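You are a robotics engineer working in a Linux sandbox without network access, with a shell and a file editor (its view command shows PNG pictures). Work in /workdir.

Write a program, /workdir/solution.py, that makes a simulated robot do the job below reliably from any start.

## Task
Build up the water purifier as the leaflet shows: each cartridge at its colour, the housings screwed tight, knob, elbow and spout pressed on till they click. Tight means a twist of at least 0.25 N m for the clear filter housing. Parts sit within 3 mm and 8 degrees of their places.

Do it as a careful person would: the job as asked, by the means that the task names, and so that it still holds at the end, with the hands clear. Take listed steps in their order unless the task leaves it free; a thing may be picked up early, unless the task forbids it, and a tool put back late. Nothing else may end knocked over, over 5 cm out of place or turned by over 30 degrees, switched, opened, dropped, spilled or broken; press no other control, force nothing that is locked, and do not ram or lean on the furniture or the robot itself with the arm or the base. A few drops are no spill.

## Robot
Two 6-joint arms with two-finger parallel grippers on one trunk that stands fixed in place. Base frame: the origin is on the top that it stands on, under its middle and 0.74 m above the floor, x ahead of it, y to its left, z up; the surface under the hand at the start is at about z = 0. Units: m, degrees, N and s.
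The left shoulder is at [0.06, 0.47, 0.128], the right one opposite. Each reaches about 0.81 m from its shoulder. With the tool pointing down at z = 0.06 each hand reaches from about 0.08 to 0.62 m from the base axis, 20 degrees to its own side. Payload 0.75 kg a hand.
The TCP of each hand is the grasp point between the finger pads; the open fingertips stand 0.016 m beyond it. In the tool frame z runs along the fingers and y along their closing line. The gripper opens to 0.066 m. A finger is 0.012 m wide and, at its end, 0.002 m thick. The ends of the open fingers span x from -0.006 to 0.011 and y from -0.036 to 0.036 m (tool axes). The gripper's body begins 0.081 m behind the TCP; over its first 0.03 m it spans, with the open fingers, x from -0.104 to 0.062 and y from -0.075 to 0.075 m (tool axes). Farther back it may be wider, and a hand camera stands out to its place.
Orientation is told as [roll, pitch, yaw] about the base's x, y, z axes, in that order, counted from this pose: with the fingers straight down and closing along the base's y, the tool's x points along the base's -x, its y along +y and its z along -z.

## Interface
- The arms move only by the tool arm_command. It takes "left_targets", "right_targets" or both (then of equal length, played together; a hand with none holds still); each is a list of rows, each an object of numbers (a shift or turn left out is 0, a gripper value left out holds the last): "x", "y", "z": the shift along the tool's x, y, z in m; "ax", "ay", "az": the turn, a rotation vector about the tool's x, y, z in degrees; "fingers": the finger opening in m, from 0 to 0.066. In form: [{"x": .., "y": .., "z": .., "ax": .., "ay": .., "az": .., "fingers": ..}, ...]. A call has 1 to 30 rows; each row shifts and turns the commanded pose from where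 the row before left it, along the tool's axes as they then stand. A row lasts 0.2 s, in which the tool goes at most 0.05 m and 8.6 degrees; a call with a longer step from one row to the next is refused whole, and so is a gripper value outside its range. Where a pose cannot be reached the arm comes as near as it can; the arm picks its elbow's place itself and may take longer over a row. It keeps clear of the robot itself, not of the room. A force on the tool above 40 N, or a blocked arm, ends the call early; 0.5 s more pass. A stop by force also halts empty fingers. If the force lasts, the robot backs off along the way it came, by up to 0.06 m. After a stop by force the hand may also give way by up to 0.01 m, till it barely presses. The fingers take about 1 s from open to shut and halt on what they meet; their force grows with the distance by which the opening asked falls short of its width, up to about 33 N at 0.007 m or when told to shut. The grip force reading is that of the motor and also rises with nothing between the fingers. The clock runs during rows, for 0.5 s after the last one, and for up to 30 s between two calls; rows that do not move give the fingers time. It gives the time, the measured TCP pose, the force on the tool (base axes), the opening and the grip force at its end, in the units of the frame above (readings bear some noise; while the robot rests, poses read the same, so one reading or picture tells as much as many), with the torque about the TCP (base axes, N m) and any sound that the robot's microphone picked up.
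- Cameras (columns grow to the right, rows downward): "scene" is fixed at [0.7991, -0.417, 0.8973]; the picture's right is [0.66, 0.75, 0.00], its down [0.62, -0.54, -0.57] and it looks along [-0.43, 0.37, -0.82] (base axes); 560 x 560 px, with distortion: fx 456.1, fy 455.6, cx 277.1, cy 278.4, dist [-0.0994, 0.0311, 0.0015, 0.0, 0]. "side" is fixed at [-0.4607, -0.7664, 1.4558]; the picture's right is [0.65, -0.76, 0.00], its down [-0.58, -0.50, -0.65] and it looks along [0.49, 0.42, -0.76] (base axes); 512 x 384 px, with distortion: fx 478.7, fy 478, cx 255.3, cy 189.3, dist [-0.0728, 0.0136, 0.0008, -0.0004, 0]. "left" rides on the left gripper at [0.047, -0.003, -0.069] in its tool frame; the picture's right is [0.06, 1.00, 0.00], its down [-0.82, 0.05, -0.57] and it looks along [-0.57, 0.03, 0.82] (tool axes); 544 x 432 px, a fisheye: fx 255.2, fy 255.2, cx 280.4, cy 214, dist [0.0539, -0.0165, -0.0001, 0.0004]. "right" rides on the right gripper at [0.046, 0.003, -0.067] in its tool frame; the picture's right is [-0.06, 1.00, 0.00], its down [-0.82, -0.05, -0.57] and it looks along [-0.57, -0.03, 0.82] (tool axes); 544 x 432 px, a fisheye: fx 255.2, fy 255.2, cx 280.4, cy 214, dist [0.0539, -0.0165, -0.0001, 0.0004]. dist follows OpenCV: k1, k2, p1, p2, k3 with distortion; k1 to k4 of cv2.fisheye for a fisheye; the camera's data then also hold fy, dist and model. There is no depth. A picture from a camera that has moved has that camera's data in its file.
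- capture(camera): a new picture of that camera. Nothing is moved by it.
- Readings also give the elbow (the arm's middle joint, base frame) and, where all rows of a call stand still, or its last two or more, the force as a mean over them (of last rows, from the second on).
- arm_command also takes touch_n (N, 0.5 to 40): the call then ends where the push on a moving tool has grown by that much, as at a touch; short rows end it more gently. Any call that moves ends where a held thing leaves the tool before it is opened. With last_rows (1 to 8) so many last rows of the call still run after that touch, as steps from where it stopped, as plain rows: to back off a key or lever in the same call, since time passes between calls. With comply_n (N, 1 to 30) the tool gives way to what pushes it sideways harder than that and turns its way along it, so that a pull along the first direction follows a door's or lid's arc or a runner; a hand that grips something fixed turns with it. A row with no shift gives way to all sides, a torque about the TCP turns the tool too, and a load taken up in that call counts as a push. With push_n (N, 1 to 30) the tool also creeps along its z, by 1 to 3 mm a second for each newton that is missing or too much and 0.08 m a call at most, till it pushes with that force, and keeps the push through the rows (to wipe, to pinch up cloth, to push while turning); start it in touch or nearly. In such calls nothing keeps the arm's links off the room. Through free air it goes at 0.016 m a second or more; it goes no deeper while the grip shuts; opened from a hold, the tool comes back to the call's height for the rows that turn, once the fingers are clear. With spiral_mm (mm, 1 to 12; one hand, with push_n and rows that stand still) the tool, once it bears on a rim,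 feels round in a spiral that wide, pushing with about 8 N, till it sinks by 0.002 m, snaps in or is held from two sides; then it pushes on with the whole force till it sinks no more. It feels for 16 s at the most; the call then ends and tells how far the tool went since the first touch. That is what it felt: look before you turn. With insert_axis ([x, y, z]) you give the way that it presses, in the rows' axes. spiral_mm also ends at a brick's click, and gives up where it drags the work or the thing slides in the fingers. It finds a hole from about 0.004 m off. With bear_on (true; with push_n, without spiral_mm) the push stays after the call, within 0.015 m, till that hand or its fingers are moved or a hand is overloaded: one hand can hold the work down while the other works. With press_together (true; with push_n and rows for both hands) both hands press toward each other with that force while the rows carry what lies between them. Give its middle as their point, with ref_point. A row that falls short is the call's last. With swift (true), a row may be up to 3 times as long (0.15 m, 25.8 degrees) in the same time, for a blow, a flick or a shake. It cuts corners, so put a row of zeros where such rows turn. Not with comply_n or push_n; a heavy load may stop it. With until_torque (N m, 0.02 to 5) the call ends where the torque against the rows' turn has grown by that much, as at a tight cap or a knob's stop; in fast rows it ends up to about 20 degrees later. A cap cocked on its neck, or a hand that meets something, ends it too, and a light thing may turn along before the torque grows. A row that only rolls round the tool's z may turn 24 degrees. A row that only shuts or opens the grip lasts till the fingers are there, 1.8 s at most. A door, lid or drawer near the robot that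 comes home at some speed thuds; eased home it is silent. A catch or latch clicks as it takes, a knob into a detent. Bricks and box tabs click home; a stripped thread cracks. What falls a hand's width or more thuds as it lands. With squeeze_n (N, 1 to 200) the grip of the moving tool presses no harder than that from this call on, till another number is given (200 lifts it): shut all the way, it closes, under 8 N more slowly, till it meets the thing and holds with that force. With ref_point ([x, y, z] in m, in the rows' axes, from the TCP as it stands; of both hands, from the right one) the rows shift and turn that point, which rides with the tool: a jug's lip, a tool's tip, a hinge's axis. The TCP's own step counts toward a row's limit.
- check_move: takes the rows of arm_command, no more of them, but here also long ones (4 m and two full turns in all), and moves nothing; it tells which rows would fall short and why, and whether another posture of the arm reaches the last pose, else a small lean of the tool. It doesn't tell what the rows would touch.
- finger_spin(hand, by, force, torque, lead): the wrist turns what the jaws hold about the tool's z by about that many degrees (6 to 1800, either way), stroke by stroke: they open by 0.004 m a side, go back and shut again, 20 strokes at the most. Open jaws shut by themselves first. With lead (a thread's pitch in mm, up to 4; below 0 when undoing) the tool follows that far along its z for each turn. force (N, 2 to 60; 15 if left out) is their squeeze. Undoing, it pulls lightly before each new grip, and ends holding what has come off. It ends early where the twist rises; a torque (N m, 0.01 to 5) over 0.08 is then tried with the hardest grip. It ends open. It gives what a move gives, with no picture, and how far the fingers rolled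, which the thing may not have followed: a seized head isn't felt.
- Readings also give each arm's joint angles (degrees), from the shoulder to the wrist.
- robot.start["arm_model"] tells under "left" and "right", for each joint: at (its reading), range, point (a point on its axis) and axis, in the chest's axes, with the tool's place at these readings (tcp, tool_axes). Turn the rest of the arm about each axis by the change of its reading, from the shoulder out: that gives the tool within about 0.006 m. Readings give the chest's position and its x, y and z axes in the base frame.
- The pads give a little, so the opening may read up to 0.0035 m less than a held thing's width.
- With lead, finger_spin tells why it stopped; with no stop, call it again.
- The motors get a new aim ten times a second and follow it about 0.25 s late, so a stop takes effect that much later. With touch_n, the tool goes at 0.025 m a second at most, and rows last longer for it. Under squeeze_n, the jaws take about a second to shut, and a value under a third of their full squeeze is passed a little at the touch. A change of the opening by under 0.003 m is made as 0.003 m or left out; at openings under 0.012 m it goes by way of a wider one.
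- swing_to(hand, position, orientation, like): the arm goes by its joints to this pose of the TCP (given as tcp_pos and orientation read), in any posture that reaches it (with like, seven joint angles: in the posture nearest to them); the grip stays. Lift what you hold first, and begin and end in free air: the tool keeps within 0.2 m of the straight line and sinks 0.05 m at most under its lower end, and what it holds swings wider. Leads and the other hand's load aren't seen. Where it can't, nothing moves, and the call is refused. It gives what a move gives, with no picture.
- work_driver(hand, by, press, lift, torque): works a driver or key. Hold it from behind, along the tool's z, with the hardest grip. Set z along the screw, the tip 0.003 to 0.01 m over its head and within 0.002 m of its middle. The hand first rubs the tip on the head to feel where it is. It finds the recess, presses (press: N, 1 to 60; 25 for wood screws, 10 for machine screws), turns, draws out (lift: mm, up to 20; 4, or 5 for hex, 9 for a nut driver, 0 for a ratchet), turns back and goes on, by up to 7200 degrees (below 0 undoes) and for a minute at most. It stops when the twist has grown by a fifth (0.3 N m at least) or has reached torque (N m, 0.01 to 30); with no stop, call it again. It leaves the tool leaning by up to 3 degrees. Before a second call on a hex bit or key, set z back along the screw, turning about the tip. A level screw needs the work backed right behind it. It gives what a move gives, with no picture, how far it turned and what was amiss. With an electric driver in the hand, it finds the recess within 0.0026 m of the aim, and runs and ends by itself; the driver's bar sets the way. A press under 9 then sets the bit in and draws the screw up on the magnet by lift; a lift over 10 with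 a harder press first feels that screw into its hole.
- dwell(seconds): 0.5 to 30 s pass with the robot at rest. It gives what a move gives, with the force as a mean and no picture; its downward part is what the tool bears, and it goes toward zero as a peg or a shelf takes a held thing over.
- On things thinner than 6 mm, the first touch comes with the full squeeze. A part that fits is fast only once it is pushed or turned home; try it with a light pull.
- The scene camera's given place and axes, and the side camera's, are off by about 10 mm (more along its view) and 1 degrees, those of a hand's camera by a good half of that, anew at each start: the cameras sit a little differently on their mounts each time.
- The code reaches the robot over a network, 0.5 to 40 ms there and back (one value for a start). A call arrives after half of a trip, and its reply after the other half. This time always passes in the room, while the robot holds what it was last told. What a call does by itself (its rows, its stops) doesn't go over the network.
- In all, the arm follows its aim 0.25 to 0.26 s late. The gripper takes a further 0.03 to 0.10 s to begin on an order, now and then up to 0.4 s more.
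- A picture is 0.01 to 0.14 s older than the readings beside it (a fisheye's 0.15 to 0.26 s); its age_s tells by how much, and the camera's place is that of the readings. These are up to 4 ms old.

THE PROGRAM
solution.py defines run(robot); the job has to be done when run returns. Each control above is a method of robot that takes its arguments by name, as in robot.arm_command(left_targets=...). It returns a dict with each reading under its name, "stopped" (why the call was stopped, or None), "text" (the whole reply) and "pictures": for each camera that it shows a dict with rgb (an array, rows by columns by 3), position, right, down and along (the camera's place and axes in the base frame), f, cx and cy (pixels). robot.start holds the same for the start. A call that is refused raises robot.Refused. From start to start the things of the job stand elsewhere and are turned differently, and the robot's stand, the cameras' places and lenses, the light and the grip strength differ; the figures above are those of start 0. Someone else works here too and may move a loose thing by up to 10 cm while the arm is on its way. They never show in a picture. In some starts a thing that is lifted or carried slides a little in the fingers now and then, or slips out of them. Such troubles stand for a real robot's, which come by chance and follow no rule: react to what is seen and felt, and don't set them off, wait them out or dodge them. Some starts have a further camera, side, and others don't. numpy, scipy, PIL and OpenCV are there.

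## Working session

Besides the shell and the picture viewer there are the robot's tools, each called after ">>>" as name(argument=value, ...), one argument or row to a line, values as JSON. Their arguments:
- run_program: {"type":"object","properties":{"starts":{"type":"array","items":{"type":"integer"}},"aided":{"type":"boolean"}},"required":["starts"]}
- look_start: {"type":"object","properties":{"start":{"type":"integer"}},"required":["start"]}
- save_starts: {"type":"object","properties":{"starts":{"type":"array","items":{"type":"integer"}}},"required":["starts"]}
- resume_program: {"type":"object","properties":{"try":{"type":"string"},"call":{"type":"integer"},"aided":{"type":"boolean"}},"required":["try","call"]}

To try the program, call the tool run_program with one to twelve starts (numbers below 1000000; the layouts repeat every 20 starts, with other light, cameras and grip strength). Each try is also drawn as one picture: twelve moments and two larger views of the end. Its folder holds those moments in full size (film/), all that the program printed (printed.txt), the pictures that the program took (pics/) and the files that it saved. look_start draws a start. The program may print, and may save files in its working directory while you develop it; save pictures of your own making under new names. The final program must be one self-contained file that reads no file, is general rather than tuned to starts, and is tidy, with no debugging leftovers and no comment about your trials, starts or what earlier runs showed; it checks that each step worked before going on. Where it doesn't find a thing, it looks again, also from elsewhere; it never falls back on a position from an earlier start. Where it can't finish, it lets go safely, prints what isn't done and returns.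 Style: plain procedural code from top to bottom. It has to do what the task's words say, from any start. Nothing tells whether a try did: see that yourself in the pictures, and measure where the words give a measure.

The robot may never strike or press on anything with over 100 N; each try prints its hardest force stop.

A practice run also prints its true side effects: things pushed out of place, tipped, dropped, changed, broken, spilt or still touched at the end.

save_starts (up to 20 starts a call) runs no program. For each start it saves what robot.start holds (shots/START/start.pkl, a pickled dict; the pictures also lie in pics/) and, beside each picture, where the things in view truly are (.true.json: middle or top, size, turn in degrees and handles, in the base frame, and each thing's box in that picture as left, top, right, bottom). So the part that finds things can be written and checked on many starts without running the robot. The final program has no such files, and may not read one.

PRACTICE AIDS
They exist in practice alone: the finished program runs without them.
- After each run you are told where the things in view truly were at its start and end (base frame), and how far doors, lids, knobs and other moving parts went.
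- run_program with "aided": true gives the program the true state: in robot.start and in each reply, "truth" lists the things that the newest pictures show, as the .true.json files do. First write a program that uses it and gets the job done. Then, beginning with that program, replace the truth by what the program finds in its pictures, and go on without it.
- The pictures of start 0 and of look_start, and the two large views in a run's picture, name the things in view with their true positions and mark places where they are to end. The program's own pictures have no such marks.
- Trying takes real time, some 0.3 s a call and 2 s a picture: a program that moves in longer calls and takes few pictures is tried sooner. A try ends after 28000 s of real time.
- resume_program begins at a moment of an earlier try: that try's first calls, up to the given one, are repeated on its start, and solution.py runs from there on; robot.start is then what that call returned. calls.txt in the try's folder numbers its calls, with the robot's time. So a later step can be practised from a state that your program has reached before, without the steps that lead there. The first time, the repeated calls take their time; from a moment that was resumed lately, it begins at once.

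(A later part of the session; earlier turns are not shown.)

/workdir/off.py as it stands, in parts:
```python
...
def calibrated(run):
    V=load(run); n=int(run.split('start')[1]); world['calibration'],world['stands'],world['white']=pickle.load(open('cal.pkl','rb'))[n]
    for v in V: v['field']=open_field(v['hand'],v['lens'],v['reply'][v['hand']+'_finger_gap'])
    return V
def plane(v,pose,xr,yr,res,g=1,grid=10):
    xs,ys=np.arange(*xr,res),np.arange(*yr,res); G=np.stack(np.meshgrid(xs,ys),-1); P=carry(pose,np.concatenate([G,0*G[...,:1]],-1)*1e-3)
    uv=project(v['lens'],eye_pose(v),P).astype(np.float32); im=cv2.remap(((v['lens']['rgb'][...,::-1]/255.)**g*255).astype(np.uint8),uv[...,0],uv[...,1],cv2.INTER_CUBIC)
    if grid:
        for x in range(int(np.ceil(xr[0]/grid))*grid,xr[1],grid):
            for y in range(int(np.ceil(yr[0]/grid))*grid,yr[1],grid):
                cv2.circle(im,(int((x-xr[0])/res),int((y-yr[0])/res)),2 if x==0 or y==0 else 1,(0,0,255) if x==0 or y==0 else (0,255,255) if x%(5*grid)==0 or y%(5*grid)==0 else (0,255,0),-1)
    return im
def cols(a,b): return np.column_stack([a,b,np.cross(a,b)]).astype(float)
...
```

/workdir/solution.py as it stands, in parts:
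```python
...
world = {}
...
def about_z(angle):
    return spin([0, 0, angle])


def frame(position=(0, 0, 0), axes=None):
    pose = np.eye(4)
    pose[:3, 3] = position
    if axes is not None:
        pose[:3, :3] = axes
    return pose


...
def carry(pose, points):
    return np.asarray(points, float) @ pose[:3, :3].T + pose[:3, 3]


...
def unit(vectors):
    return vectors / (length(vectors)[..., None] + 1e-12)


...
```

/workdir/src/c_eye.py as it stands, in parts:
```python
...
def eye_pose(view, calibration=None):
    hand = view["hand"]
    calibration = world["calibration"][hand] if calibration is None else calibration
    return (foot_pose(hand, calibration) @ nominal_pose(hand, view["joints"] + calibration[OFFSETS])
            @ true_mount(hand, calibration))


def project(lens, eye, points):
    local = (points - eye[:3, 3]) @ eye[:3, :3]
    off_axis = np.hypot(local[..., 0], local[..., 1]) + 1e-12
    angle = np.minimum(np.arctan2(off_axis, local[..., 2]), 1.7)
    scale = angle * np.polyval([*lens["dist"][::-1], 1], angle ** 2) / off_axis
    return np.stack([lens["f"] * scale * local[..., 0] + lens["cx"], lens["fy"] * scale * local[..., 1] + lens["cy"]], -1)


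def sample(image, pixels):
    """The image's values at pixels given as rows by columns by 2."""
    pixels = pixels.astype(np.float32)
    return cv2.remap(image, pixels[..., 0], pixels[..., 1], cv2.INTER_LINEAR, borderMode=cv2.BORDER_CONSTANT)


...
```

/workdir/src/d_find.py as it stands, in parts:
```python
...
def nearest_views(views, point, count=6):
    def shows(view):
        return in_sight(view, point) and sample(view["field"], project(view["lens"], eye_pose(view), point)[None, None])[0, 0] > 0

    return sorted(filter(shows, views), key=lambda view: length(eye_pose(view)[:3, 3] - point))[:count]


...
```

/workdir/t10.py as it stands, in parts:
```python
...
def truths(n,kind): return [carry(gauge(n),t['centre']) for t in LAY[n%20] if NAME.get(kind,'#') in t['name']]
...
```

View /workdir/v/a.png

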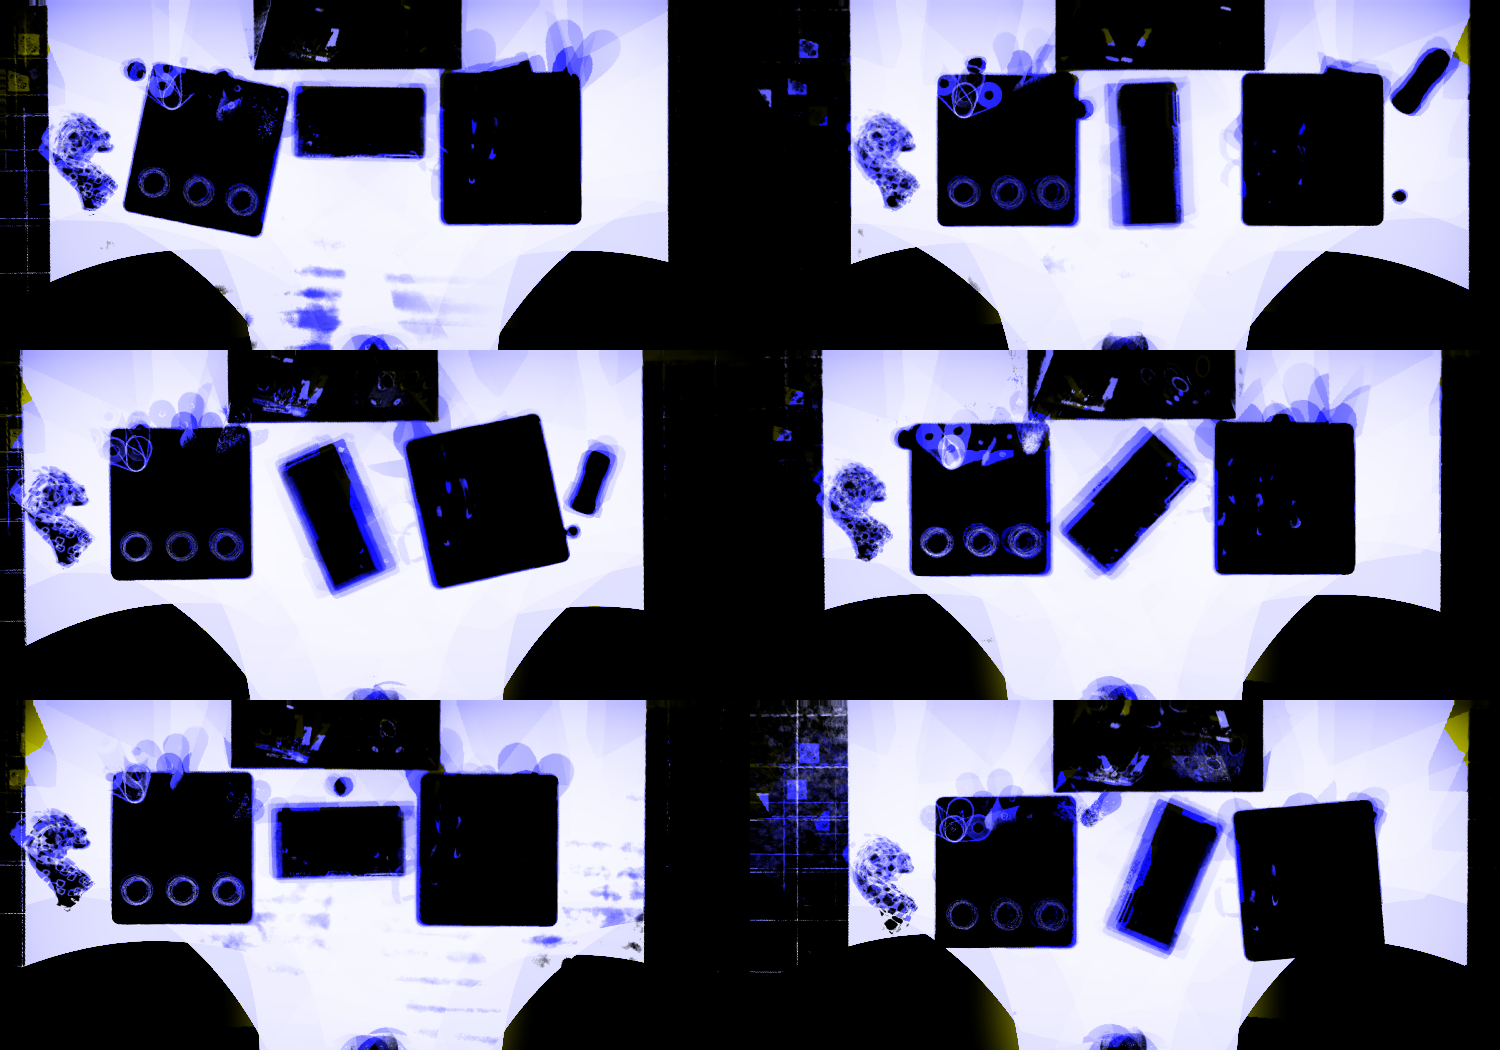

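```bash
cd /workdir && ls -t *.py | head -50; ls runs; ls runs/019_start3; grep -l "ring" *.py
```

```text
t11.py
t10.py
off.py
t9.py
t8.py
solution.py
lib2.py
t7.py
t6.py
lib1.py
lib0.py
t5.py
t4.py
t3.py
t2.py
t1.py
dfit.py
dv.py
mont.py
002_start10
003_start10
004_start10
005_start15
005_start23
005_start3
006_start3
007_start3
008_start3
009_start3
010_start3
011_start3
012_start15
012_start28
012_start3
013_start3
014_start3
015_start3
016_start3
017_start3
018_start15
018_start3
019_start3
020_start43
021_start40
021_start45
021_start46
021_start47
021_start48
021_start49
021_start51
021_start54
021_start55
021_start56
021_start58
021_start59
calls.txt
film
film.png
log.pkl
out.txt
pics
printed.txt
solution.py
solution.py
t10.py
t8.py
t9.py
```

```bash
cd /workdir && for r in 013_start3 014_start3 015_start3 016_start3 018_start3 019_start3; do echo "== $r"; sed -n '/^def run/,$p' runs/$r/solution.py | cut -c1-260; done; tail -25 runs/019_start3/out.txt | cut -c1-220
```

```text
== 013_start3
def run(robot):
    init(robot,3); S['off']={h:np.zeros(6) for h in HANDS}
    for h in HANDS: sync(h)
    rng=np.random.default_rng(1); D=[]
    for i in range(10):
        G={}
        for h in HANDS:
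            s=1 if h=='left' else -1
            while True:
                p=np.array([rng.uniform(.15,.42),s*rng.uniform(.12,.5),rng.uniform(.19,.28)])
                if not .25<np.linalg.norm((p-SH[h])[:2])<.6: continue
                R=down(h,p,rng.uniform(-60,60),rng.uniform(0,50))
                try: G[h]=ik(h,p,R)
                except AssertionError: continue
                if abs(G[h][4])<120: break
        swings({h:fk(h,G[h]) for h in HANDS})
        for k in range(7):
            A={h:AIM[h].copy() for h in HANDS}; M={h:qtrue(h) for h in HANDS}
            if k<2: dq={h:(1-2*k)*np.ones(6)*1.8 for h in HANDS}
            else: dq={h:rng.normal(0,1,6)*BAND*1.2 for h in HANDS}
            play({h:[AIM[h]+dq[h]] for h in HANDS}); M1={h:qtrue(h) for h in HANDS}
            S['last']=robot.dwell(seconds=.5); M2={h:qtrue(h) for h in HANDS}
            play({h:[AIM[h]] for h in HANDS})
            for h in HANDS: D.append(np.r_[h=='right',k,A[h],M[h],AIM[h],qtrue(h),M1[h],M2[h]])
    np.save('d.npy',D)
== 014_start3
def run(robot):
    init(robot,3)
    for h in HANDS: sync(h)
    park('right'); h='left'
    for k,(tilt,pull) in enumerate(((10,.001),(10,.003),(0,0))):
        c=C('ring',k); R=ori(-90); p=np.r_[c[:2],.026]-R[:,1]*.026
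        pick(h,p,R,0.,open=.014); show(h,'ring shut',('ring',k)); cap(h,'ringshut')
        line(h,p+[0,0,.07]); show(h,'lift',('ring',k)); v=held(h,'ring',k); cap(h,'ringheld')
        if np.linalg.norm(v)>.04: grip(h,.014); continue
        b=onbase(.088*(k-1),.028,.0435); R0_=down(h,b); y=R0_[:,1]; R=R0_@rv2R([tilt,0,0])
        swing(h,b+[0,0,.05]-R@v,R); sync(h,b+[0,0,.05]-R@v,R); v=held(h,'ring',k)
        z=.002+.0005-.026*np.sin(np.radians(tilt))*.8+(.016-v[2]-.002)
        a=b+y*(.003 if tilt else 0)
        line(h,a+[0,0,.009]-R@v,R); settle(h,a+[0,0,.009]-R@v,R); show(h,'over',('ring',k)); say('boss',b*1000); cap(h,'ringover')
        line(h,a+[0,0,z]-R@v,R,.004); show(h,'down',('ring',k))
        if tilt: line(h,b-y*pull+[0,0,z]-R@v,R,.002); show(h,'pulled',('ring',k))
        cap(h,'ringdown')
        grip(h,.012); show(h,'open',('ring',k)); line(h,pose(h)[0]+[0,0,.05]); show(h,'left it',('ring',k)); cap(h,'done')
    save()
== 015_start3
def run(robot):
    init(robot,3)
    for h in HANDS: sync(h)
    h='left'
    for k,(name,off,mode) in enumerate((('white',.0015,0),('black filter',.003,0),('orange',.003,1))):
        line(h,np.r_[pose(h)[0][:2],.19])
        c=C(name); R=down(h,c); p=np.r_[c[:2],.08]+R[:,1]*.0025
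        pick(h,p,R,0.,up=.09); show(h,'shut',name); cap(h,'shut')
        line(h,p+[0,0,.12]); show(h,'lift',name); v=held(h,name); cap(h,'held')
        b=onbase(.088*(k-1),.028,.0435+.0425); R=down(h,b)
        swing(h,b+[0,0,.11]-R@v,R); sync(h,b+[0,0,.04]-R@v,R); v=held(h,name); a=b+R[:,0]*off
        line(h,a+[0,0,.017]-R@v,R); settle(h,a+[0,0,.017]-R@v,R); show(h,'over',name); say('boss',b*1000); cap(h,'over')
        if mode==0:
            line(h,a+[0,0,.008]-R@v,R,.002); show(h,'down',name)
            line(h,a+[0,0,-.002]-R@v,R,.003); show(h,'down',name)
        else:
            cmd(h,[{}]*2,push_n=10,spiral_mm=5); show(h,'spiral',name)
        cap(h,'down')
        grip(h,.066); show(h,'open',name); line(h,pose(h)[0]+[0,0,.05]); show(h,'left it',name); cap(h,'done')
    for k,(off,mode) in enumerate(((.0015,0),(.003,0),(.003,1))):
        name=('stopper',k); line(h,np.r_[pose(h)[0][:2],.19])
        c=C(*name); R=down(h,c); p=np.r_[c[:2],.028]+R[:,1]*.0025
        pick(h,p,R,0.,up=.14,open=.05); show(h,'shut',name); cap(h,'shut')
        line(h,p+[0,0,.15]); show(h,'lift',name); v=held(h,*name); cap(h,'held')
        b=onbase(.088*(k-1),.028,.1285+.009); R=down(h,b)
        swing(h,b+[0,0,.03]-R@v,R); sync(h,b+[0,0,.02]-R@v,R); v=held(h,*name); a=b+R[:,0]*off
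        line(h,a+[0,0,.003]-R@v,R); settle(h,a+[0,0,.003]-R@v,R); show(h,'over',name); say('top',b*1000); cap(h,'over')
        if mode==0:
            line(h,a+[0,0,-.005]-R@v,R,.002); show(h,'down',name)
            line(h,a+[0,0,-.013]-R@v,R,.003); show(h,'down',name)
            cmd(h,[{}]*10,push_n=15); show(h,'push',name)
        else:
            cmd(h,[{}]*2,push_n=15,spiral_mm=5); show(h,'spiral',name)
        cap(h,'down')
        grip(h,.05); show(h,'open',name); line(h,pose(h)[0]+[0,0,.04]); show(h,'left it',name); cap(h,'done')
    save()
== 016_start3
def run(robot):
    init(robot,3)
    for h in HANDS: sync(h)
    line('left',pose('left')[0]+[0,.05,.03]); park('left'); h='right'
    for k in (0,1):
        name=('housing',k); c=C(*name); R=down(h,c,0,30); p=np.r_[c[:2],.092]
        swing(h,p-R[:,2]*.07+[0,0,.08],R); sync(h,p-R[:,2]*.07,R); cap(h,'pre'); line(h,p-R[:,2]*.04,R); settle(h,p-R[:,2]*.04,R,.001,2); line(h,p,R,.008); settle(h,p,R,.001,2); grip(h,0.)
        show(h,'shut',name); cap(h,'shut')
        line(h,p+[0,0,.17]); show(h,'lift',name); v=held(h,*name); cap(h,'held')
        b=onbase(.088*(k-1),.028,.057); R=down(h,b,0,30)
        swing(h,b+[0,0,.165]-R@v,R); sync(h,b+[0,0,.15]-R@v,R); v=held(h,*name); settle(h,b+[0,0,.15]-R@v,R,.001,2); cap(h,'over')
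        line(h,b+[0,0,.05]-R@v,R,.012); settle(h,b+[0,0,.05]-R@v,R); show(h,'over',name); say('boss',b*1000); cap(h,'over')
        for z in (.044,.04,.036,.03): line(h,b+[0,0,z]-R@v,R,.003); show(h,f'down {z}',name)
        cap(h,'down'); grip(h,.066); show(h,'open',name); line(h,pose(h)[0]-R[:,2]*.06+[0,0,.03]); show(h,'left it',name); cap(h,'done')
        c=C(*name); p=np.r_[c[:2],c[2]+.057-.012]; R=down(h,p)
        line(h,p+[0,0,.04],R); sync(h,p+[0,0,.035],R); settle(h,p+[0,0,.035],R,.001,2); line(h,p,R,.008); settle(h,p,R,.001,2); show(h,'round',name); cap(h,'round')
        for i in range(4):
            S['last']=robot.finger_spin(hand=h,by=180 if k==0 else 720,force=20,torque=.4,**({'lead':2} if k else {})); show(h,'spin',name)
            if S['last']['stopped']: break
        say(S['last']['text'][-700:])
        sync(h); grip(h,.066); line(h,pose(h)[0]+[0,0,.05]); cap(h,'done'); show(h,'end',name,'base')
    save()
== 018_start3
def run(robot):
    s=3 if robot.start['truth'][0]['yaw']==43 or any(t['yaw']==43 for t in robot.start['truth']) else 15
    init(robot,s)
    for h in HANDS: sync(h)
    N={'left':('orange',0),'right':('housing',1)}
    for h in HANDS: park(h)
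    for h in HANDS:
        c=C(*N[h]); R=down(h,c); p=np.r_[c[:2],.075 if h=='left' else .1]
        pick(h,p,R,0.,up=.08); line(h,p+[0,0,.15]); show(h,'lift',N[h]); park(h)
    rng=np.random.default_rng(1); D=[]
    for i in range(70):
        G={}
        for h in HANDS:
            sg=1 if h=='left' else -1
            while True:
                az=rng.uniform(5,80) if (i%2==0)==(h=='left') else rng.uniform(5,45); r=rng.uniform(.25,.56)
                p=SH[h]*[1,1,0]+[r*np.cos(np.radians(az)),-sg*r*np.sin(np.radians(az)),rng.uniform(.265,.33)]
                if p[0]>.42: continue
                R=down(h,p,rng.uniform(-100,100),rng.uniform(0,45))
                try: G[h]=ik(h,p,R)
                except AssertionError: continue
                if abs(G[h][4])<118 and G[h][2]>25: break
        swings({h:fk(h,G[h]) for h in HANDS}); S['last']=robot.dwell(seconds=.5)
        for h in HANDS:
            t=T(*N[h]); D.append(np.r_[h=='right',ik(h,*rpose(h)),t['centre'],t['yaw'],t['tilt'],S['last'][h+'_contact_force'],AIM[h]-qtrue(h)])
    np.save('d.npy',D)
== 019_start3
def run(robot):
    init(robot,3); h='right'
    sync(h); grip(h,.066,squeeze_n=200); line(h,pose(h)[0]+[0,-.05,.03]); 
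    for x in (-.11,0,.11):
        t=onbase(x,-.044,.04); views(h,t,.15,[ori(90,15),ori(90,50)],'port')
    line(h,pose(h)[0]+[0,-.05,.1])
    name='knob'; c=C(name); R=down(h,c,0,20); p=np.r_[c[:2],.024]
    swing(h,p+[0,0,.17],R); pick(h,p,R,0.,open=.05); show(h,'shut',name); cap(h,'shut'); line(h,p+[0,0,.12]); v=held(h,name); cap(h,'held')
    b=onbase(0,-.044,0); R=ori(90,20); p=b-R@v
    swing(h,p+[0,0,.13],R); sync(h,p+[0,0,.085],R); settle(h,p+[0,0,.07],R); cap(h,'over'); say('goal',b*1000)
    press(h,name,p,R,.066,.02); cap(h,'down')
    jmove({h:qtrue(h)}); grip(h,.05); line(h,pose(h)[0]+[0,-.03,.08]); show(h,'left it',name); cap(h,'done')
    name='elbow'; c=C(name)+[.012,0,0]; R=ori(0,20); p=np.r_[c[:2],.042]
    line(h,pose(h)[0]+[0,0,.06]); swing(h,p+[-.1,0,.15],R); views(h,c,.14,[ori(0,0),ori(0,45),ori(-40,45)],'elbow'); R=ori(0,20)
    pick(h,p,R,0.,open=.04); show(h,'shut',name); cap(h,'shut'); line(h,p+[0,0,.05]);line(h,p+[-.1,0,.12]); v=held(h,name); cap(h,'held')
    b=onbase(-.11,-.044-.012,0); R=ori(92,20); p=b-R@v
    swing(h,p+[0,0,.13],R); sync(h,p+[0,0,.09],R); settle(h,p+[0,0,.075],R); cap(h,'over'); say('goal',b*1000)
    press(h,name,p,R,.071,.02); cap(h,'down')
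    jmove({h:qtrue(h)}); grip(h,.04); line(h,pose(h)[0]+[0,-.03,.08]); show(h,'left it',name); cap(h,'done')
    line(h,pose(h)[0]+[0,-.05,.05])
    c=C('spout'); views(h,c+[.02,0,-.02],.25,[ori(0,45),ori(70,45),ori(70,15)],'spout'); views(h,np.array([.38,-.35,.01]),.15,[ori(0,30)],'holder')
    save()
r 0.038 [232.1 -54.9  54. ] F [0.7, -1.9, 15.1] T [-0.36, 0.09, 0.07] g 0.0273 32.6 t 582.3  | knob [232. -53.  45.] y114.0 t1 [0.035, 0.054]
r 0.034 [232.1 -54.9  53.8] F [-1.3, -6.3, 20.6] T [-0.32, 0.13, 0.09] g 0.0273 33.3 t 583.5  | knob [232. -53.  45.] y114.0 t0 [0.035, 0.054]
r 0.030 [232.2 -55.3  52.7] F [-4.1, -12.9, 22.8] T [-0.11, 0.27, 0.08] g 0.0273 32.8 t 584.8 {'heard': 'snap'} | knob [232. -54.  44.] y114.0 t0 [0.034, 0.053]
r 0.026 [232.2 -55.1  52.4] F [-7.2, -17.3, 27.9] T [-0.29, 0.22, 0.05] g 0.0273 33.1 t 586.4  | knob [232. -54.  44.] y114.0 t0 [0.034, 0.053]
r 0.022 [232.  -53.9  50.4] F [-9.2, -19.7, 27.7] T [-0.26, 0.2, 0.12] g 0.0275 32.9 t 588.1  | knob [232. -54.  44.] y114.0 t0 [0.034, 0.053]
r left it [233.  -83.5 129.1] F [0.1, 0.0, -6.3] T [0.27, -0.06, -0.06] g 0.0504 0.0 t 592.1  | knob [232. -54.  44.] y113.0 t0 [0.034, 0.053]
  settle [21.4, 19.2, 19.6, 21.0]
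r shut [ 397.4 -356.8   71.2] F [2.0, 1.3, 2.4] T [0.15, 0.3, 0.0] g 0.0391 1.2 t 615.9 {'stopped': 'stopped in row 1 (right hand): the force on the tool passed its limit at 40 N (the readings are from after the stop); t
held [-51.1 -83.8 191.2]
  settle [8.3, 1.3, 0.3]
goal [122.02138084 -69.80483095   0.        ]
r 0.071 [  42.6 -185.6  233.6] F [0.9, -0.1, 5.0] T [-0.3, 0.06, 0.02] g 0.0397 0.0 t 625.3  | elbow [ 414. -439.   12.] y-142.0 t90 [0.001, 0.023]
r 0.067 [  42.4 -185.8  229.1] F [0.7, 3.6, 4.6] T [-0.26, -0.04, 0.01] g 0.0397 0.1 t 626.2  | elbow [ 414. -439.   12.] y-142.0 t90 [0.001, 0.023]
r 0.063 [  42.3 -186.3  225.3] F [-0.5, 5.2, 5.1] T [-0.26, -0.1, 0.01] g 0.0397 0.0 t 627.0  | elbow [ 414. -439.   12.] y-142.0 t90 [0.001, 0.023]
r 0.059 [  42.1 -185.6  220.7] F [-0.9, 0.3, 5.5] T [-0.27, -0.1, -0.01] g 0.0397 0.1 t 627.9  | elbow [ 414. -439.   12.] y-142.0 t90 [0.001, 0.023]
r 0.055 [  42.6 -186.2  217.8] F [0.0, 7.5, 4.9] T [-0.3, 0.09, 0.04] g 0.0397 0.1 t 628.7  | elbow [ 414. -439.   12.] y-142.0 t90 [0.001, 0.023]
r 0.051 [  41.8 -186.   213.5] F [1.5, 6.5, 3.5] T [-0.27, 0.1, 0.05] g 0.0397 0.2 t 629.6  | elbow [ 414. -439.   12.] y-142.0 t90 [0.001, 0.023]
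r 0.047 [  42.2 -186.   208.6] F [0.6, 0.1, 2.5] T [-0.04, 0.07, 0.02] g 0.0397 0.0 t 630.6  | elbow [ 414. -439.   12.] y-142.0 t90 [0.001, 0.023]
r 0.043 [  42.2 -186.4  206. ] F [-0.6, 7.3, 4.1] T [-0.25, -0.01, -0.01] g 0.0397 0.0 t 631.3  | elbow [ 414. -439.   12.] y-142.0 t90 [0.001, 0.023]
r 0.039 [  42.1 -186.4  200.2] F [0.5, 0.1, 5.4] T [-0.33, -0.08, 0.01] g 0.0397 0.1 t 632.2  | elbow [ 414. -439.   12.] y-142.0 t90 [0.001, 0.023]
r 0.035 [  42.1 -186.1  196.2] F [-0.5, 0.2, 5.9] T [-0.28, -0.03, 0.01] g 0.0397 0.0 t 633.0  | elbow [ 414. -439.   12.] y-142.0 t90 [0.001, 0.023]
r 0.031 [  41.9 -186.2  192.2] F [-1.3, 0.6, 5.4] T [-0.31, -0.1, -0.02] g 0.0397 0.1 t 633.7  | elbow [ 414. -439.   12.] y-142.0 t90 [0.001, 0.023]
r 0.027 [  41.9 -185.4  188.3] F [-1.3, 0.4, 6.0] T [-0.24, -0.08, 0.03] g 0.0397 0.1 t 634.5  | elbow [ 414. -439.   12.] y-142.0 t90 [0.001, 0.023]
r 0.023 [  42.  -186.1  185.3] F [-1.4, 2.2, 4.9] T [-0.28, -0.06, 0.01] g 0.0397 0.1 t 635.2  | elbow [ 414. -439.   12.] y-142.0 t90 [0.001, 0.023]
r left it [  42.7 -218.2  264. ] F [1.3, 1.4, -6.6] T [0.24, 0.09, 0.0] g 0.0397 0.1 t 638.2  | elbow [ 414. -439.   12.] y-142.0 t90 [0.001, 0.023]
```

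```bash
cd /workdir && sed -n '/^def run/,$p' runs/017_start3/solution.py | cut -c1-260; cut -c1-200 runs/017_start3/out.txt | tail -32
cat > t11.py <<'E'
from t10 import *
ims=[]
for n in (45,48,56,46):
    V=calibrated(f'runs/021_start{n}'); B=world['stands'][0]
    face=B@frame([0,-.066,0],cols([1,0,0],[0,0,1])); 
    best=max((v for v in V if v['tag']=='cal'),key=lambda v:(-unit(eye_pose(v)[:3,3]-face[:3,3])@B[:3,1])*sample(v['field'],project(v['lens'],eye_pose(v),carry(face,[[[-.1,.015,0],[0,.015,0],[.1,.015,0]]]))).min())
    ims.append(plane(best,face,(-140,140),(-5,40),.3)[::-1])
V=calibrated('runs/021_start40'); p=truths(40,'ring')[1]; v=nearest_views([v for v in V if v['tag']=='survey'],p,1)[0]
ims.append(plane(v,frame(p*[1,1,0]+[0,0,.011],about_z(90)),(-140,140),(-22.5+0,22),.3,grid=0)[::-1] if 0 else plane(v,frame(p*[1,1,0]+[0,0,.011],about_z(90-12)),(-140,140),(-45,45),.3)[::-1])
cv2.imwrite('v/a.png',np.vstack(ims))
E
python3 t11.py
```

```text
def run(robot):
    init(robot,3)
    for h in HANDS: sync(h)
    h='right'
    for k in (1,0):
        name=('housing',k)
        for i in range(5):
            c=C(*name); p=np.r_[c[:2],c[2]+.057-.010]; R=down(h,p,150)
            if i==0:
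                rollto(h,-150); swing(h,p+[0,0,.04],R); sync(h,p+[0,0,.035],R); settle(h,p+[0,0,.035],R,.001,2); line(h,p,R,.008)
            else: rollto(h,-150); sync(h,p,R)
            settle(h,p,R,.001,2); grip(h,0.,squeeze_n=15); show(h,'shut',name)
            line(h,pose(h)[0]-[0,0,.003]); done=False
            for j in range(5):
                r=rollto(h,AIM[h][5]+60,rate=6,dz=.0006,until_torque=.35); show(h,f'q6 {qtrue(h)[5]:.1f}',name)
                if r['stopped']: done=True; break
            if done:
                for j in range(4): rollto(h,AIM[h][5]+1.5); show(h,f'more {AIM[h][5]:.1f} {qtrue(h)[5]:.1f}',name)
            jmove({h:qtrue(h)}); grip(h,.066)
            if done: break
        line(h,pose(h)[0]+[0,0,.05]); cap(h,'done'); show(h,'end',name,'base')
    save()
  settle [3.5, 1.1, 1.5]
  settle [0.4]
r shut [143.5  13.5 146.1] F [-0.2, -2.9, 2.4] T [0.08, -0.12, -0.05] g 0.0556 12.5 t 540.4  | ('housing', 0) [141.  14.  99.] y173.0 t0 [0.042, 0.156]
r q6 -90.9 [142.9  14.2 145.5] F [0.2, 2.2, 6.8] T [-0.45, -0.09, 0.08] g 0.0556 12.5 t 543.8  | ('housing', 0) [141.  14.  99.] y114.0 t0 [0.042, 0.156]
r q6 -30.8 [143.6  15.  144.8] F [-0.3, 0.1, 3.4] T [0.09, -0.25, 0.09] g 0.0557 13.1 t 546.7  | ('housing', 0) [141.  14.  98.] y54.0 t0 [0.041, 0.155]
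r q6 29.1 [144.9  14.9 143.8] F [0.3, 1.1, 5.1] T [0.14, -0.28, 0.11] g 0.0556 12.5 t 549.4  | ('housing', 0) [141.  14.  98.] y-6.0 t0 [0.041, 0.155]
r q6 89.2 [145.1  14.  142.9] F [0.1, -1.0, 7.9] T [0.12, -0.04, 0.1] g 0.0556 12.5 t 552.1  | ('housing', 0) [141.  14.  97.] y-66.0 t0 [0.04, 0.154]
r q6 149.0 [144.5  13.1 142.3] F [-0.5, -3.2, 8.6] T [0.24, -0.21, 0.05] g 0.0556 13.0 t 554.9  | ('housing', 0) [141.  15.  97.] y-126.0 t0 [0.04, 0.154]
  settle [2.7, 1.3, 0.9]
r shut [144.   14.1 144. ] F [0.0, -5.5, 0.6] T [0.06, 0.08, 0.01] g 0.0552 13.1 t 564.0  | ('housing', 0) [141.  14.  97.] y-123.0 t0 [0.04, 0.154]
r q6 -90.5 [143.7  14.1 143. ] F [1.4, 7.2, 10.6] T [-0.36, 0.09, 0.04] g 0.0552 12.8 t 567.4  | ('housing', 0) [141.  14.  96.] y178.0 t0 [0.039, 0.153]
r q6 -30.7 [144.   14.4 142.3] F [-0.6, -4.9, 5.0] T [-0.04, -0.02, 0.08] g 0.0552 12.7 t 570.2  | ('housing', 0) [141.  14.  96.] y118.0 t0 [0.039, 0.153]
r q6 29.3 [144.2  14.5 141.4] F [1.9, 5.1, 9.8] T [-0.11, -0.12, 0.08] g 0.0552 12.4 t 573.0  | ('housing', 0) [141.  15.  95.] y58.0 t0 [0.038, 0.152]
r q6 89.3 [144.1  14.3 140.8] F [-1.1, -10.4, 3.5] T [-0.19, -0.06, 0.07] g 0.0546 15.3 t 575.8  | ('housing', 0) [141.  14.  95.] y-1.0 t0 [0.038, 0.152]
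r q6 149.4 [144.3  14.1 140.3] F [0.1, -4.1, 7.3] T [-0.02, -0.07, 0.07] g 0.0546 15.9 t 578.5  | ('housing', 0) [141.  14.  94.] y-61.0 t0 [0.037, 0.151]
  settle [3.1, 1.6, 0.8]
r shut [144.1  14.  141.6] F [-0.5, -9.1, -0.3] T [0.17, 0.06, -0.1] g 0.0547 13.0 t 587.5  | ('housing', 0) [141.  14.  94.] y-60.0 t0 [0.037, 0.151]
r q6 -90.9 [143.9  14.4 140.9] F [1.7, 7.4, 13.8] T [-0.47, -0.05, 0.07] g 0.0547 12.5 t 591.0  | ('housing', 0) [141.  15.  94.] y-119.0 t0 [0.037, 0.151]
r q6 -30.4 [144.   14.6 140.4] F [1.5, 7.3, 10.9] T [-0.4, 0.24, 0.05] g 0.0547 12.8 t 593.7  | ('housing', 0) [141.  14.  93.] y-179.0 t0 [0.036, 0.15]
r q6 29.2 [144.3  14.4 139.5] F [-1.7, -6.3, 5.1] T [0.09, -0.2, 0.01] g 0.0547 12.8 t 596.4  | ('housing', 0) [141.  14.  93.] y122.0 t0 [0.036, 0.15]
r q6 89.0 [144.2  14.3 138.7] F [-0.6, -2.9, 6.8] T [-0.24, -0.09, 0.08] g 0.0547 12.6 t 599.1  | ('housing', 0) [141.  14.  92.] y62.0 t0 [0.035, 0.149]
r q6 149.1 [144.3  14.2 138. ] F [1.1, 5.4, 11.1] T [-0.25, -0.04, 0.04] g 0.0547 12.1 t 601.9  | ('housing', 0) [141.  15.  92.] y2.0 t0 [0.035, 0.149]
  settle [2.7, 1.7, 1.4]
r shut [145.9  16.3 140.1] F [-1.4, -10.4, 0.0] T [0.31, 0.02, 0.06] g 0.0545 12.4 t 611.0  | ('housing', 0) [141.  15.  92.] y4.0 t0 [0.035, 0.149]
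r q6 -91.3 [147.2  13.8 139.5] F [1.5, -2.7, 9.5] T [0.22, -0.2, 0.15] g 0.0544 15.9 t 614.5  | ('housing', 0) [141.  15.  92.] y-55.0 t0 [0.035, 0.149]
r q6 -31.2 [152.2  11.1 141.6] F [2.4, -2.6, 15.3] T [-0.2, 0.39, 0.16] g 0.036 10.8 t 619.2  | ('housing', 0) [140.  31.  94.] y-61.0 t6 [0.034, 0.155]
r q6 -17.8 [147.6  11.9 140.1] F [0.8, -3.4, 3.0] T [0.37, -0.04, 0.06] g 0.0167 12.1 t 621.2 {'stopped': 'stopped in row 3 (right hand): the held thing left the tool; the commanded pose is now the me
r more -16.3 -18.2 [148.1  11.8 140.1] F [0.0, -2.2, 2.5] T [0.09, -0.13, 0.35] g 0.0159 13.8 t 622.0  | ('housing', 0) [140.  38.  96.] y-60.0 t10 [0.033, 0.158]
r more -14.5 -14.5 [145.7   8.7 140.2] F [-1.9, -11.0, -1.4] T [0.33, 0.06, 0.0] g 0.0 25.2 t 623.6 {'stopped': 'stopped in row 1 (right hand): the held thing left the tool; the commanded pose is now 
r more -13.0 -13.5 [145.5   8.7 140.2] F [-0.9, -2.1, 1.0] T [0.34, -0.14, 0.03] g 0.0 25.7 t 624.4  | ('housing', 0) [140.  38.  96.] y-61.0 t10 [0.033, 0.158]
r more -11.5 -11.9 [145.3   8.8 140.2] F [-1.1, -6.2, -2.0] T [0.3, -0.06, 0.01] g 0.0 26.1 t 625.3  | ('housing', 0) [140.  38.  96.] y-61.0 t10 [0.033, 0.158]
r end [163.6   8.  202.3] F [-3.5, -12.0, -6.8] T [0.28, 0.06, 0.03] g 0.0658 0.1 t 628.7  | ('housing', 0) [139.  34.  91.] y-65.0 t0 [0.034, 0.148] | base [225.   2.  29.] y-3.0 t0 [0.0, 0.058]
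```

View /workdir/v/a.png

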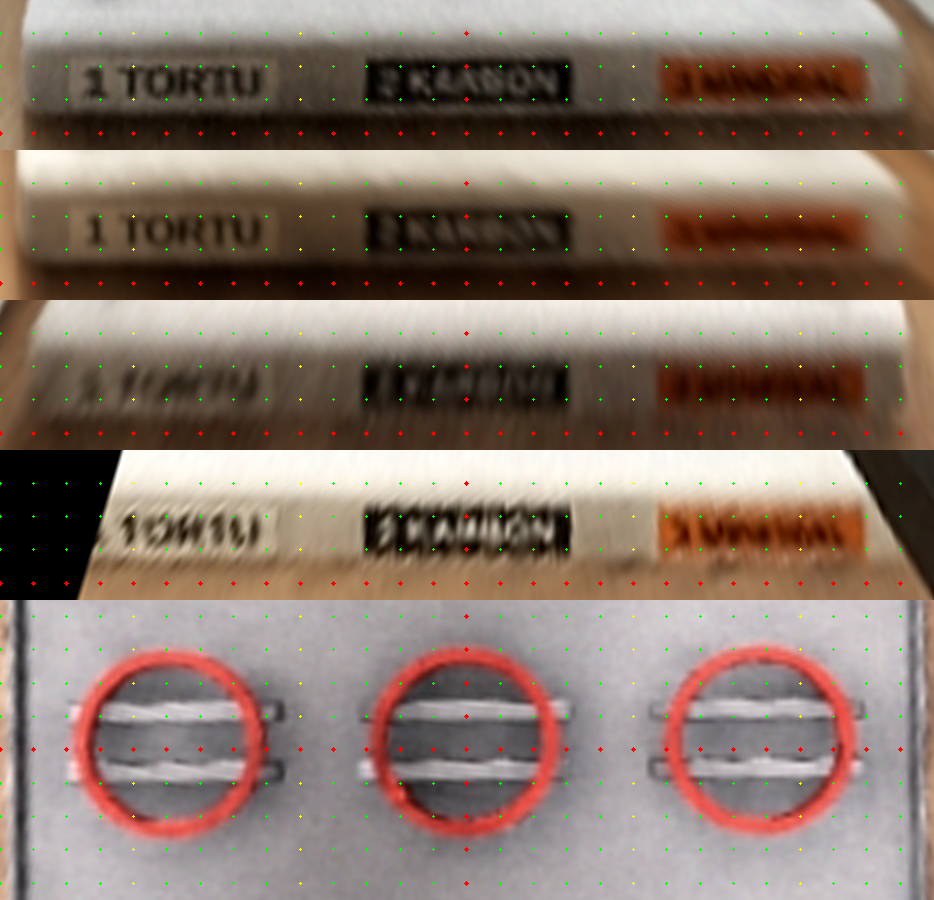

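```bash
cd /workdir && cut -c1-190 runs/017_start3/out.txt | head -36 | tail -17; grep -E "spin|end" runs/016_start3/out.txt | cut -c1-330; grep -E "^est|lift|^K" runs/011_start3/out.txt runs/012_start28/out.txt | cut -c1-220 | head -30; sed -n '/^def run/,$p' runs/012_start28/solution.py | cut -c1-200
```

```text
r q6 29.5 [233.4  19.9 141.1] F [4.8, 9.9, 7.1] T [-0.11, 0.01, 0.06] g 0.0542 12.6 t 499.6  | ('housing', 1) [229.  18.  94.] y118.0 t0 [0.037, 0.151]
r q6 89.3 [233.4  18.1 140.2] F [3.2, 5.2, 6.6] T [0.37, -0.07, 0.07] g 0.0542 13.6 t 502.3  | ('housing', 1) [229.  18.  94.] y58.0 t0 [0.037, 0.151]
r q6 149.4 [232.3  17.  139.2] F [4.1, 9.6, 10.9] T [-0.21, 0.01, 0.07] g 0.0542 13.1 t 505.1  | ('housing', 1) [229.  18.  93.] y-2.0 t0 [0.036, 0.15]
  settle [3.4, 2.4, 0.6]
r shut [230.8  18.  139.1] F [0.0, -2.8, 2.9] T [0.0, 0.2, 0.01] g 0.0546 16.3 t 515.0  | ('housing', 1) [229.  18.  93.] y-2.0 t0 [0.036, 0.15]
r q6 -90.8 [230.7  19.4 138.4] F [2.7, 5.5, 7.1] T [-0.58, 0.18, 0.09] g 0.0546 16.0 t 518.4  | ('housing', 1) [229.  18.  93.] y-61.0 t0 [0.036, 0.15]
r q6 -30.6 [231.6  20.  138. ] F [3.0, 6.0, 4.6] T [-0.2, -0.04, 0.05] g 0.0546 16.0 t 521.1  | ('housing', 1) [229.  18.  92.] y-121.0 t0 [0.035, 0.149]
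r q6 29.2 [233.   19.6 137.3] F [5.5, 14.2, 8.9] T [-0.58, -0.4, 0.09] g 0.0546 16.6 t 523.9  | ('housing', 1) [229.  18.  92.] y179.0 t0 [0.035, 0.149]
r q6 43.6 [232.1  18.9 137. ] F [1.2, 7.0, 4.7] T [-0.34, 0.12, -0.42] g 0.0547 14.9 t 525.3 {'stopped': 'stopped in row 5 (right hand): the torque grew by the amount asked; the commanded po
r more 45.1 43.5 [232.1  18.9 137. ] F [0.2, 4.8, 1.4] T [-0.36, -0.03, -0.18] g 0.0546 15.3 t 526.0  | ('housing', 1) [229.  18.  91.] y169.0 t0 [0.034, 0.148]
r more 46.6 43.5 [232.1  18.9 137. ] F [1.8, 4.4, 2.8] T [-0.41, 0.0, 0.06] g 0.0546 15.0 t 526.8  | ('housing', 1) [229.  18.  91.] y169.0 t0 [0.034, 0.148]
r more 48.1 43.5 [232.1  18.9 137. ] F [4.3, 10.1, 5.5] T [-0.5, 0.08, 0.35] g 0.0546 14.6 t 527.5  | ('housing', 1) [229.  18.  91.] y169.0 t0 [0.034, 0.148]
r more 49.6 43.6 [232.1  18.9 137. ] F [5.1, 10.4, 6.6] T [-0.3, 0.11, 0.52] g 0.0546 15.1 t 528.2  | ('housing', 1) [229.  18.  91.] y169.0 t0 [0.034, 0.148]
r end [232.6  20.6 197.2] F [-7.2, -17.8, -8.3] T [0.16, -0.16, -0.04] g 0.0656 0.0 t 531.7  | ('housing', 1) [229.  18.  91.] y169.0 t0 [0.034, 0.148] | base [230. -10.  29.] y2.0 t0 [0.0, 
  settle [3.5, 1.1, 1.5]
  settle [0.4]
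r shut [143.5  13.5 146.1] F [-0.2, -2.9, 2.4] T [0.08, -0.12, -0.05] g 0.0556 12.5 t 540.4  | ('housing', 0) [141.  14.  99.] y173.0 t0 [0.042, 0.156]
r spin [144.8  14.9 171.7] F [-2.7, -12.1, -6.2] T [0.27, -0.04, 0.04] g 0.066 0.0 t 349.8 {'stopped': 'the force on the tool changed by as much as was asked; the commanded pose is now the measured one', 'fingers rolled': 151.0, 'strokes': 3} | ('housing', 0) [141.  15.  99.] y172.0 t0 [0.042, 0.156]
r end [144.6  13.3 223.3] F [-3.3, -17.4, -7.8] T [0.25, -0.02, -0.01] g 0.066 0.0 t 352.4  | ('housing', 0) [141.  15.  99.] y172.0 t0 [0.042, 0.156] | base [230. -10.  29.] y2.0 t0 [0.0, 0.058]
r spin [232.2  17.8 155. ] F [-2.0, -5.4, -5.2] T [0.23, -0.09, 0.02] g 0.066 0.1 t 429.5 {'stopped': 'the force on the tool changed by as much as was asked; the commanded pose is now the measured one', 'fingers rolled': 151.0, 'strokes': 3} | ('housing', 1) [229.  18. 101.] y175.0 t0 [0.044, 0.158]
r end [232.5  17.6 207.7] F [-7.0, -18.7, -9.0] T [0.21, -0.13, -0.04] g 0.066 0.1 t 432.1  | ('housing', 1) [229.  18. 101.] y175.0 t0 [0.044, 0.158] | base [230. -10.  29.] y2.0 t0 [0.0, 0.058]
runs/011_start3/out.txt:l lift 0.005 [404.5  68.5  49. ] F [-2.7, 4.0, 1.8] T [-0.63, -0.32, -0.1] g 0.0453 33.2 t 10.6  | base [359. -14.  29.] y43.0 t0 [0.0, 0.058]
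runs/011_start3/out.txt:r lift 0.005 [278.5 -55.5  48. ] F [-2.3, -2.1, 0.0] T [0.43, -0.33, -0.08] g 0.0454 32.9 t 10.6  | base [359. -14.  29.] y43.0 t0 [0.0, 0.058]
runs/011_start3/out.txt:l lift 0.01 [401.7  68.5  49. ] F [-3.0, 2.6, -2.1] T [-0.38, -0.43, 0.09] g 0.0453 32.7 t 11.3  | base [357. -15.  29.] y43.0 t0 [0.0, 0.058]
runs/011_start3/out.txt:r lift 0.01 [276.9 -56.8  47.9] F [-0.7, -1.1, -3.1] T [0.42, -0.26, 0.05] g 0.0455 33.1 t 11.3  | base [357. -15.  29.] y43.0 t0 [0.0, 0.058]
runs/011_start3/out.txt:l lift 0.015 [398.6  68.6  49.1] F [-6.8, 5.5, -4.9] T [-0.36, -0.3, 0.13] g 0.0453 32.7 t 12.1  | base [355. -15.  29.] y44.0 t0 [0.0, 0.058]
runs/011_start3/out.txt:r lift 0.015 [275.3 -58.2  48.2] F [-0.6, -0.1, -6.0] T [0.35, -0.38, 0.07] g 0.0455 33.1 t 12.1  | base [355. -15.  29.] y44.0 t0 [0.0, 0.058]
runs/011_start3/out.txt:l lift 0.02 [395.2  68.3  50. ] F [-8.9, 6.8, -8.6] T [-0.04, -0.2, 0.33] g 0.0453 33.3 t 12.8  | base [351. -15.  30.] y44.0 t1 [0.0, 0.059]
runs/011_start3/out.txt:r lift 0.02 [272.5 -59.   48.9] F [-0.3, 1.1, -10.5] T [0.4, -0.26, 0.19] g 0.0454 32.4 t 12.8  | base [351. -15.  30.] y44.0 t1 [0.0, 0.059]
runs/011_start3/out.txt:est [352. -15.   0.] 44.5 | base [351. -15.  30.] y44.0 t1 [0.0, 0.059] [ 0.7 -1.5 -0.9] [-0.4 -1.7 -1.1] None
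runs/011_start3/out.txt:est [339. -14.   0.] 38.2 | base [339. -15.  29.] y38.0 t0 [0.0, 0.058] [-0.4 -2.2  0.1] [ 1.7 -2.4  0. ] None
runs/011_start3/out.txt:est [316. -13.   0.] 31.5 | base [316. -14.  29.] y32.0 t0 [0.0, 0.058] [-0.7 -1.8 -0.5] [ 2.6 -2.1 -0.3] None
runs/011_start3/out.txt:est [293. -14.   0.] 25.1 | base [293. -15.  29.] y25.0 t0 [0.0, 0.058] [-0.9 -1.8 -0.5] [ 3.9 -1.2 -1.5] None
runs/011_start3/out.txt:est [269. -12.   0.] 16.6 | base [269. -13.  29.] y17.0 t0 [0.0, 0.058] [-1.2 -1.7 -0.5] [ 4.5 -0.8 -2.2] None
runs/011_start3/out.txt:est [240. -10.   0.] 6.0 | base [240. -11.  29.] y7.0 t0 [0.0, 0.058] [-1.  -1.4 -1. ] [ 4.3 -0.8 -2.2] None
runs/011_start3/out.txt:est [231.  -9.   0.] 1.1 | base [231.  -9.  29.] y2.0 t0 [0.0, 0.058] [-1.2 -1.  -1.6] [ 4.4 -0.7 -2.2] None
runs/011_start3/out.txt:l lift [306.1 374.2  88.5] F [0.6, -0.1, -7.4] T [-0.21, -0.23, 0.07] g 0.0521 0.3 t 39.3  | ('ring', 0) [303. 373.  72.] y-90.0 t1 [0.069, 0.075]
runs/011_start3/out.txt:l lift [306.9 287.7  87. ] F [0.6, -1.2, -6.6] T [-0.22, -0.18, 0.05] g 0.0479 0.0 t 61.2  | ('ring', 1) [303. 286.  59.] y-87.0 t11 [0.052, 0.067]
runs/011_start3/out.txt:l lift [306.2 200.5  83. ] F [0.3, -0.7, -6.7] T [-0.21, -0.17, 0.01] g 0.0541 0.6 t 80.7  | ('ring', 2) [304. 199.  69.] y-90.0 t1 [0.067, 0.072]
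runs/011_start3/out.txt:K [array([72.67,  0.01]), array([59.  ,  0.34]), array([268.93,   1.74]), array([66.58,  0.09]), array([51.88,  0.04]), array([11.52, -0.02])] 46
def run(robot):
    init(robot,3); S['off']={h:np.zeros(6) for h in HANDS}
    for h in HANDS: sync(h)
    rng=np.random.default_rng(1); D=[]
    for i in range(14):
        G={}
        for h in HANDS:
            s=1 if h=='left' else -1
            while True:
                p=np.array([rng.uniform(.15,.42),s*rng.uniform(.12,.5),rng.uniform(.19,.28)])
                if not .25<np.linalg.norm((p-SH[h])[:2])<.6: continue
                R=down(h,p,rng.uniform(-60,60),rng.uniform(0,50))
                try: G[h]=ik(h,p,R)
                except AssertionError: continue
                if abs(G[h][4])<120: break
        swings({h:fk(h,G[h]) for h in HANDS})
        for k in range(7):
            A={h:AIM[h].copy() for h in HANDS}; M={h:qtrue(h) for h in HANDS}
            if k<2: dq={h:(1-2*k)*np.ones(6)*1.8 for h in HANDS}
            else: dq={h:rng.normal(0,1,6)*BAND*1.2 for h in HANDS}
            play({h:[AIM[h]+dq[h]] for h in HANDS})
            for h in HANDS: D.append(np.r_[h=='right',k,A[h],M[h],AIM[h],qtrue(h)])
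    np.save('d.npy',D)
```

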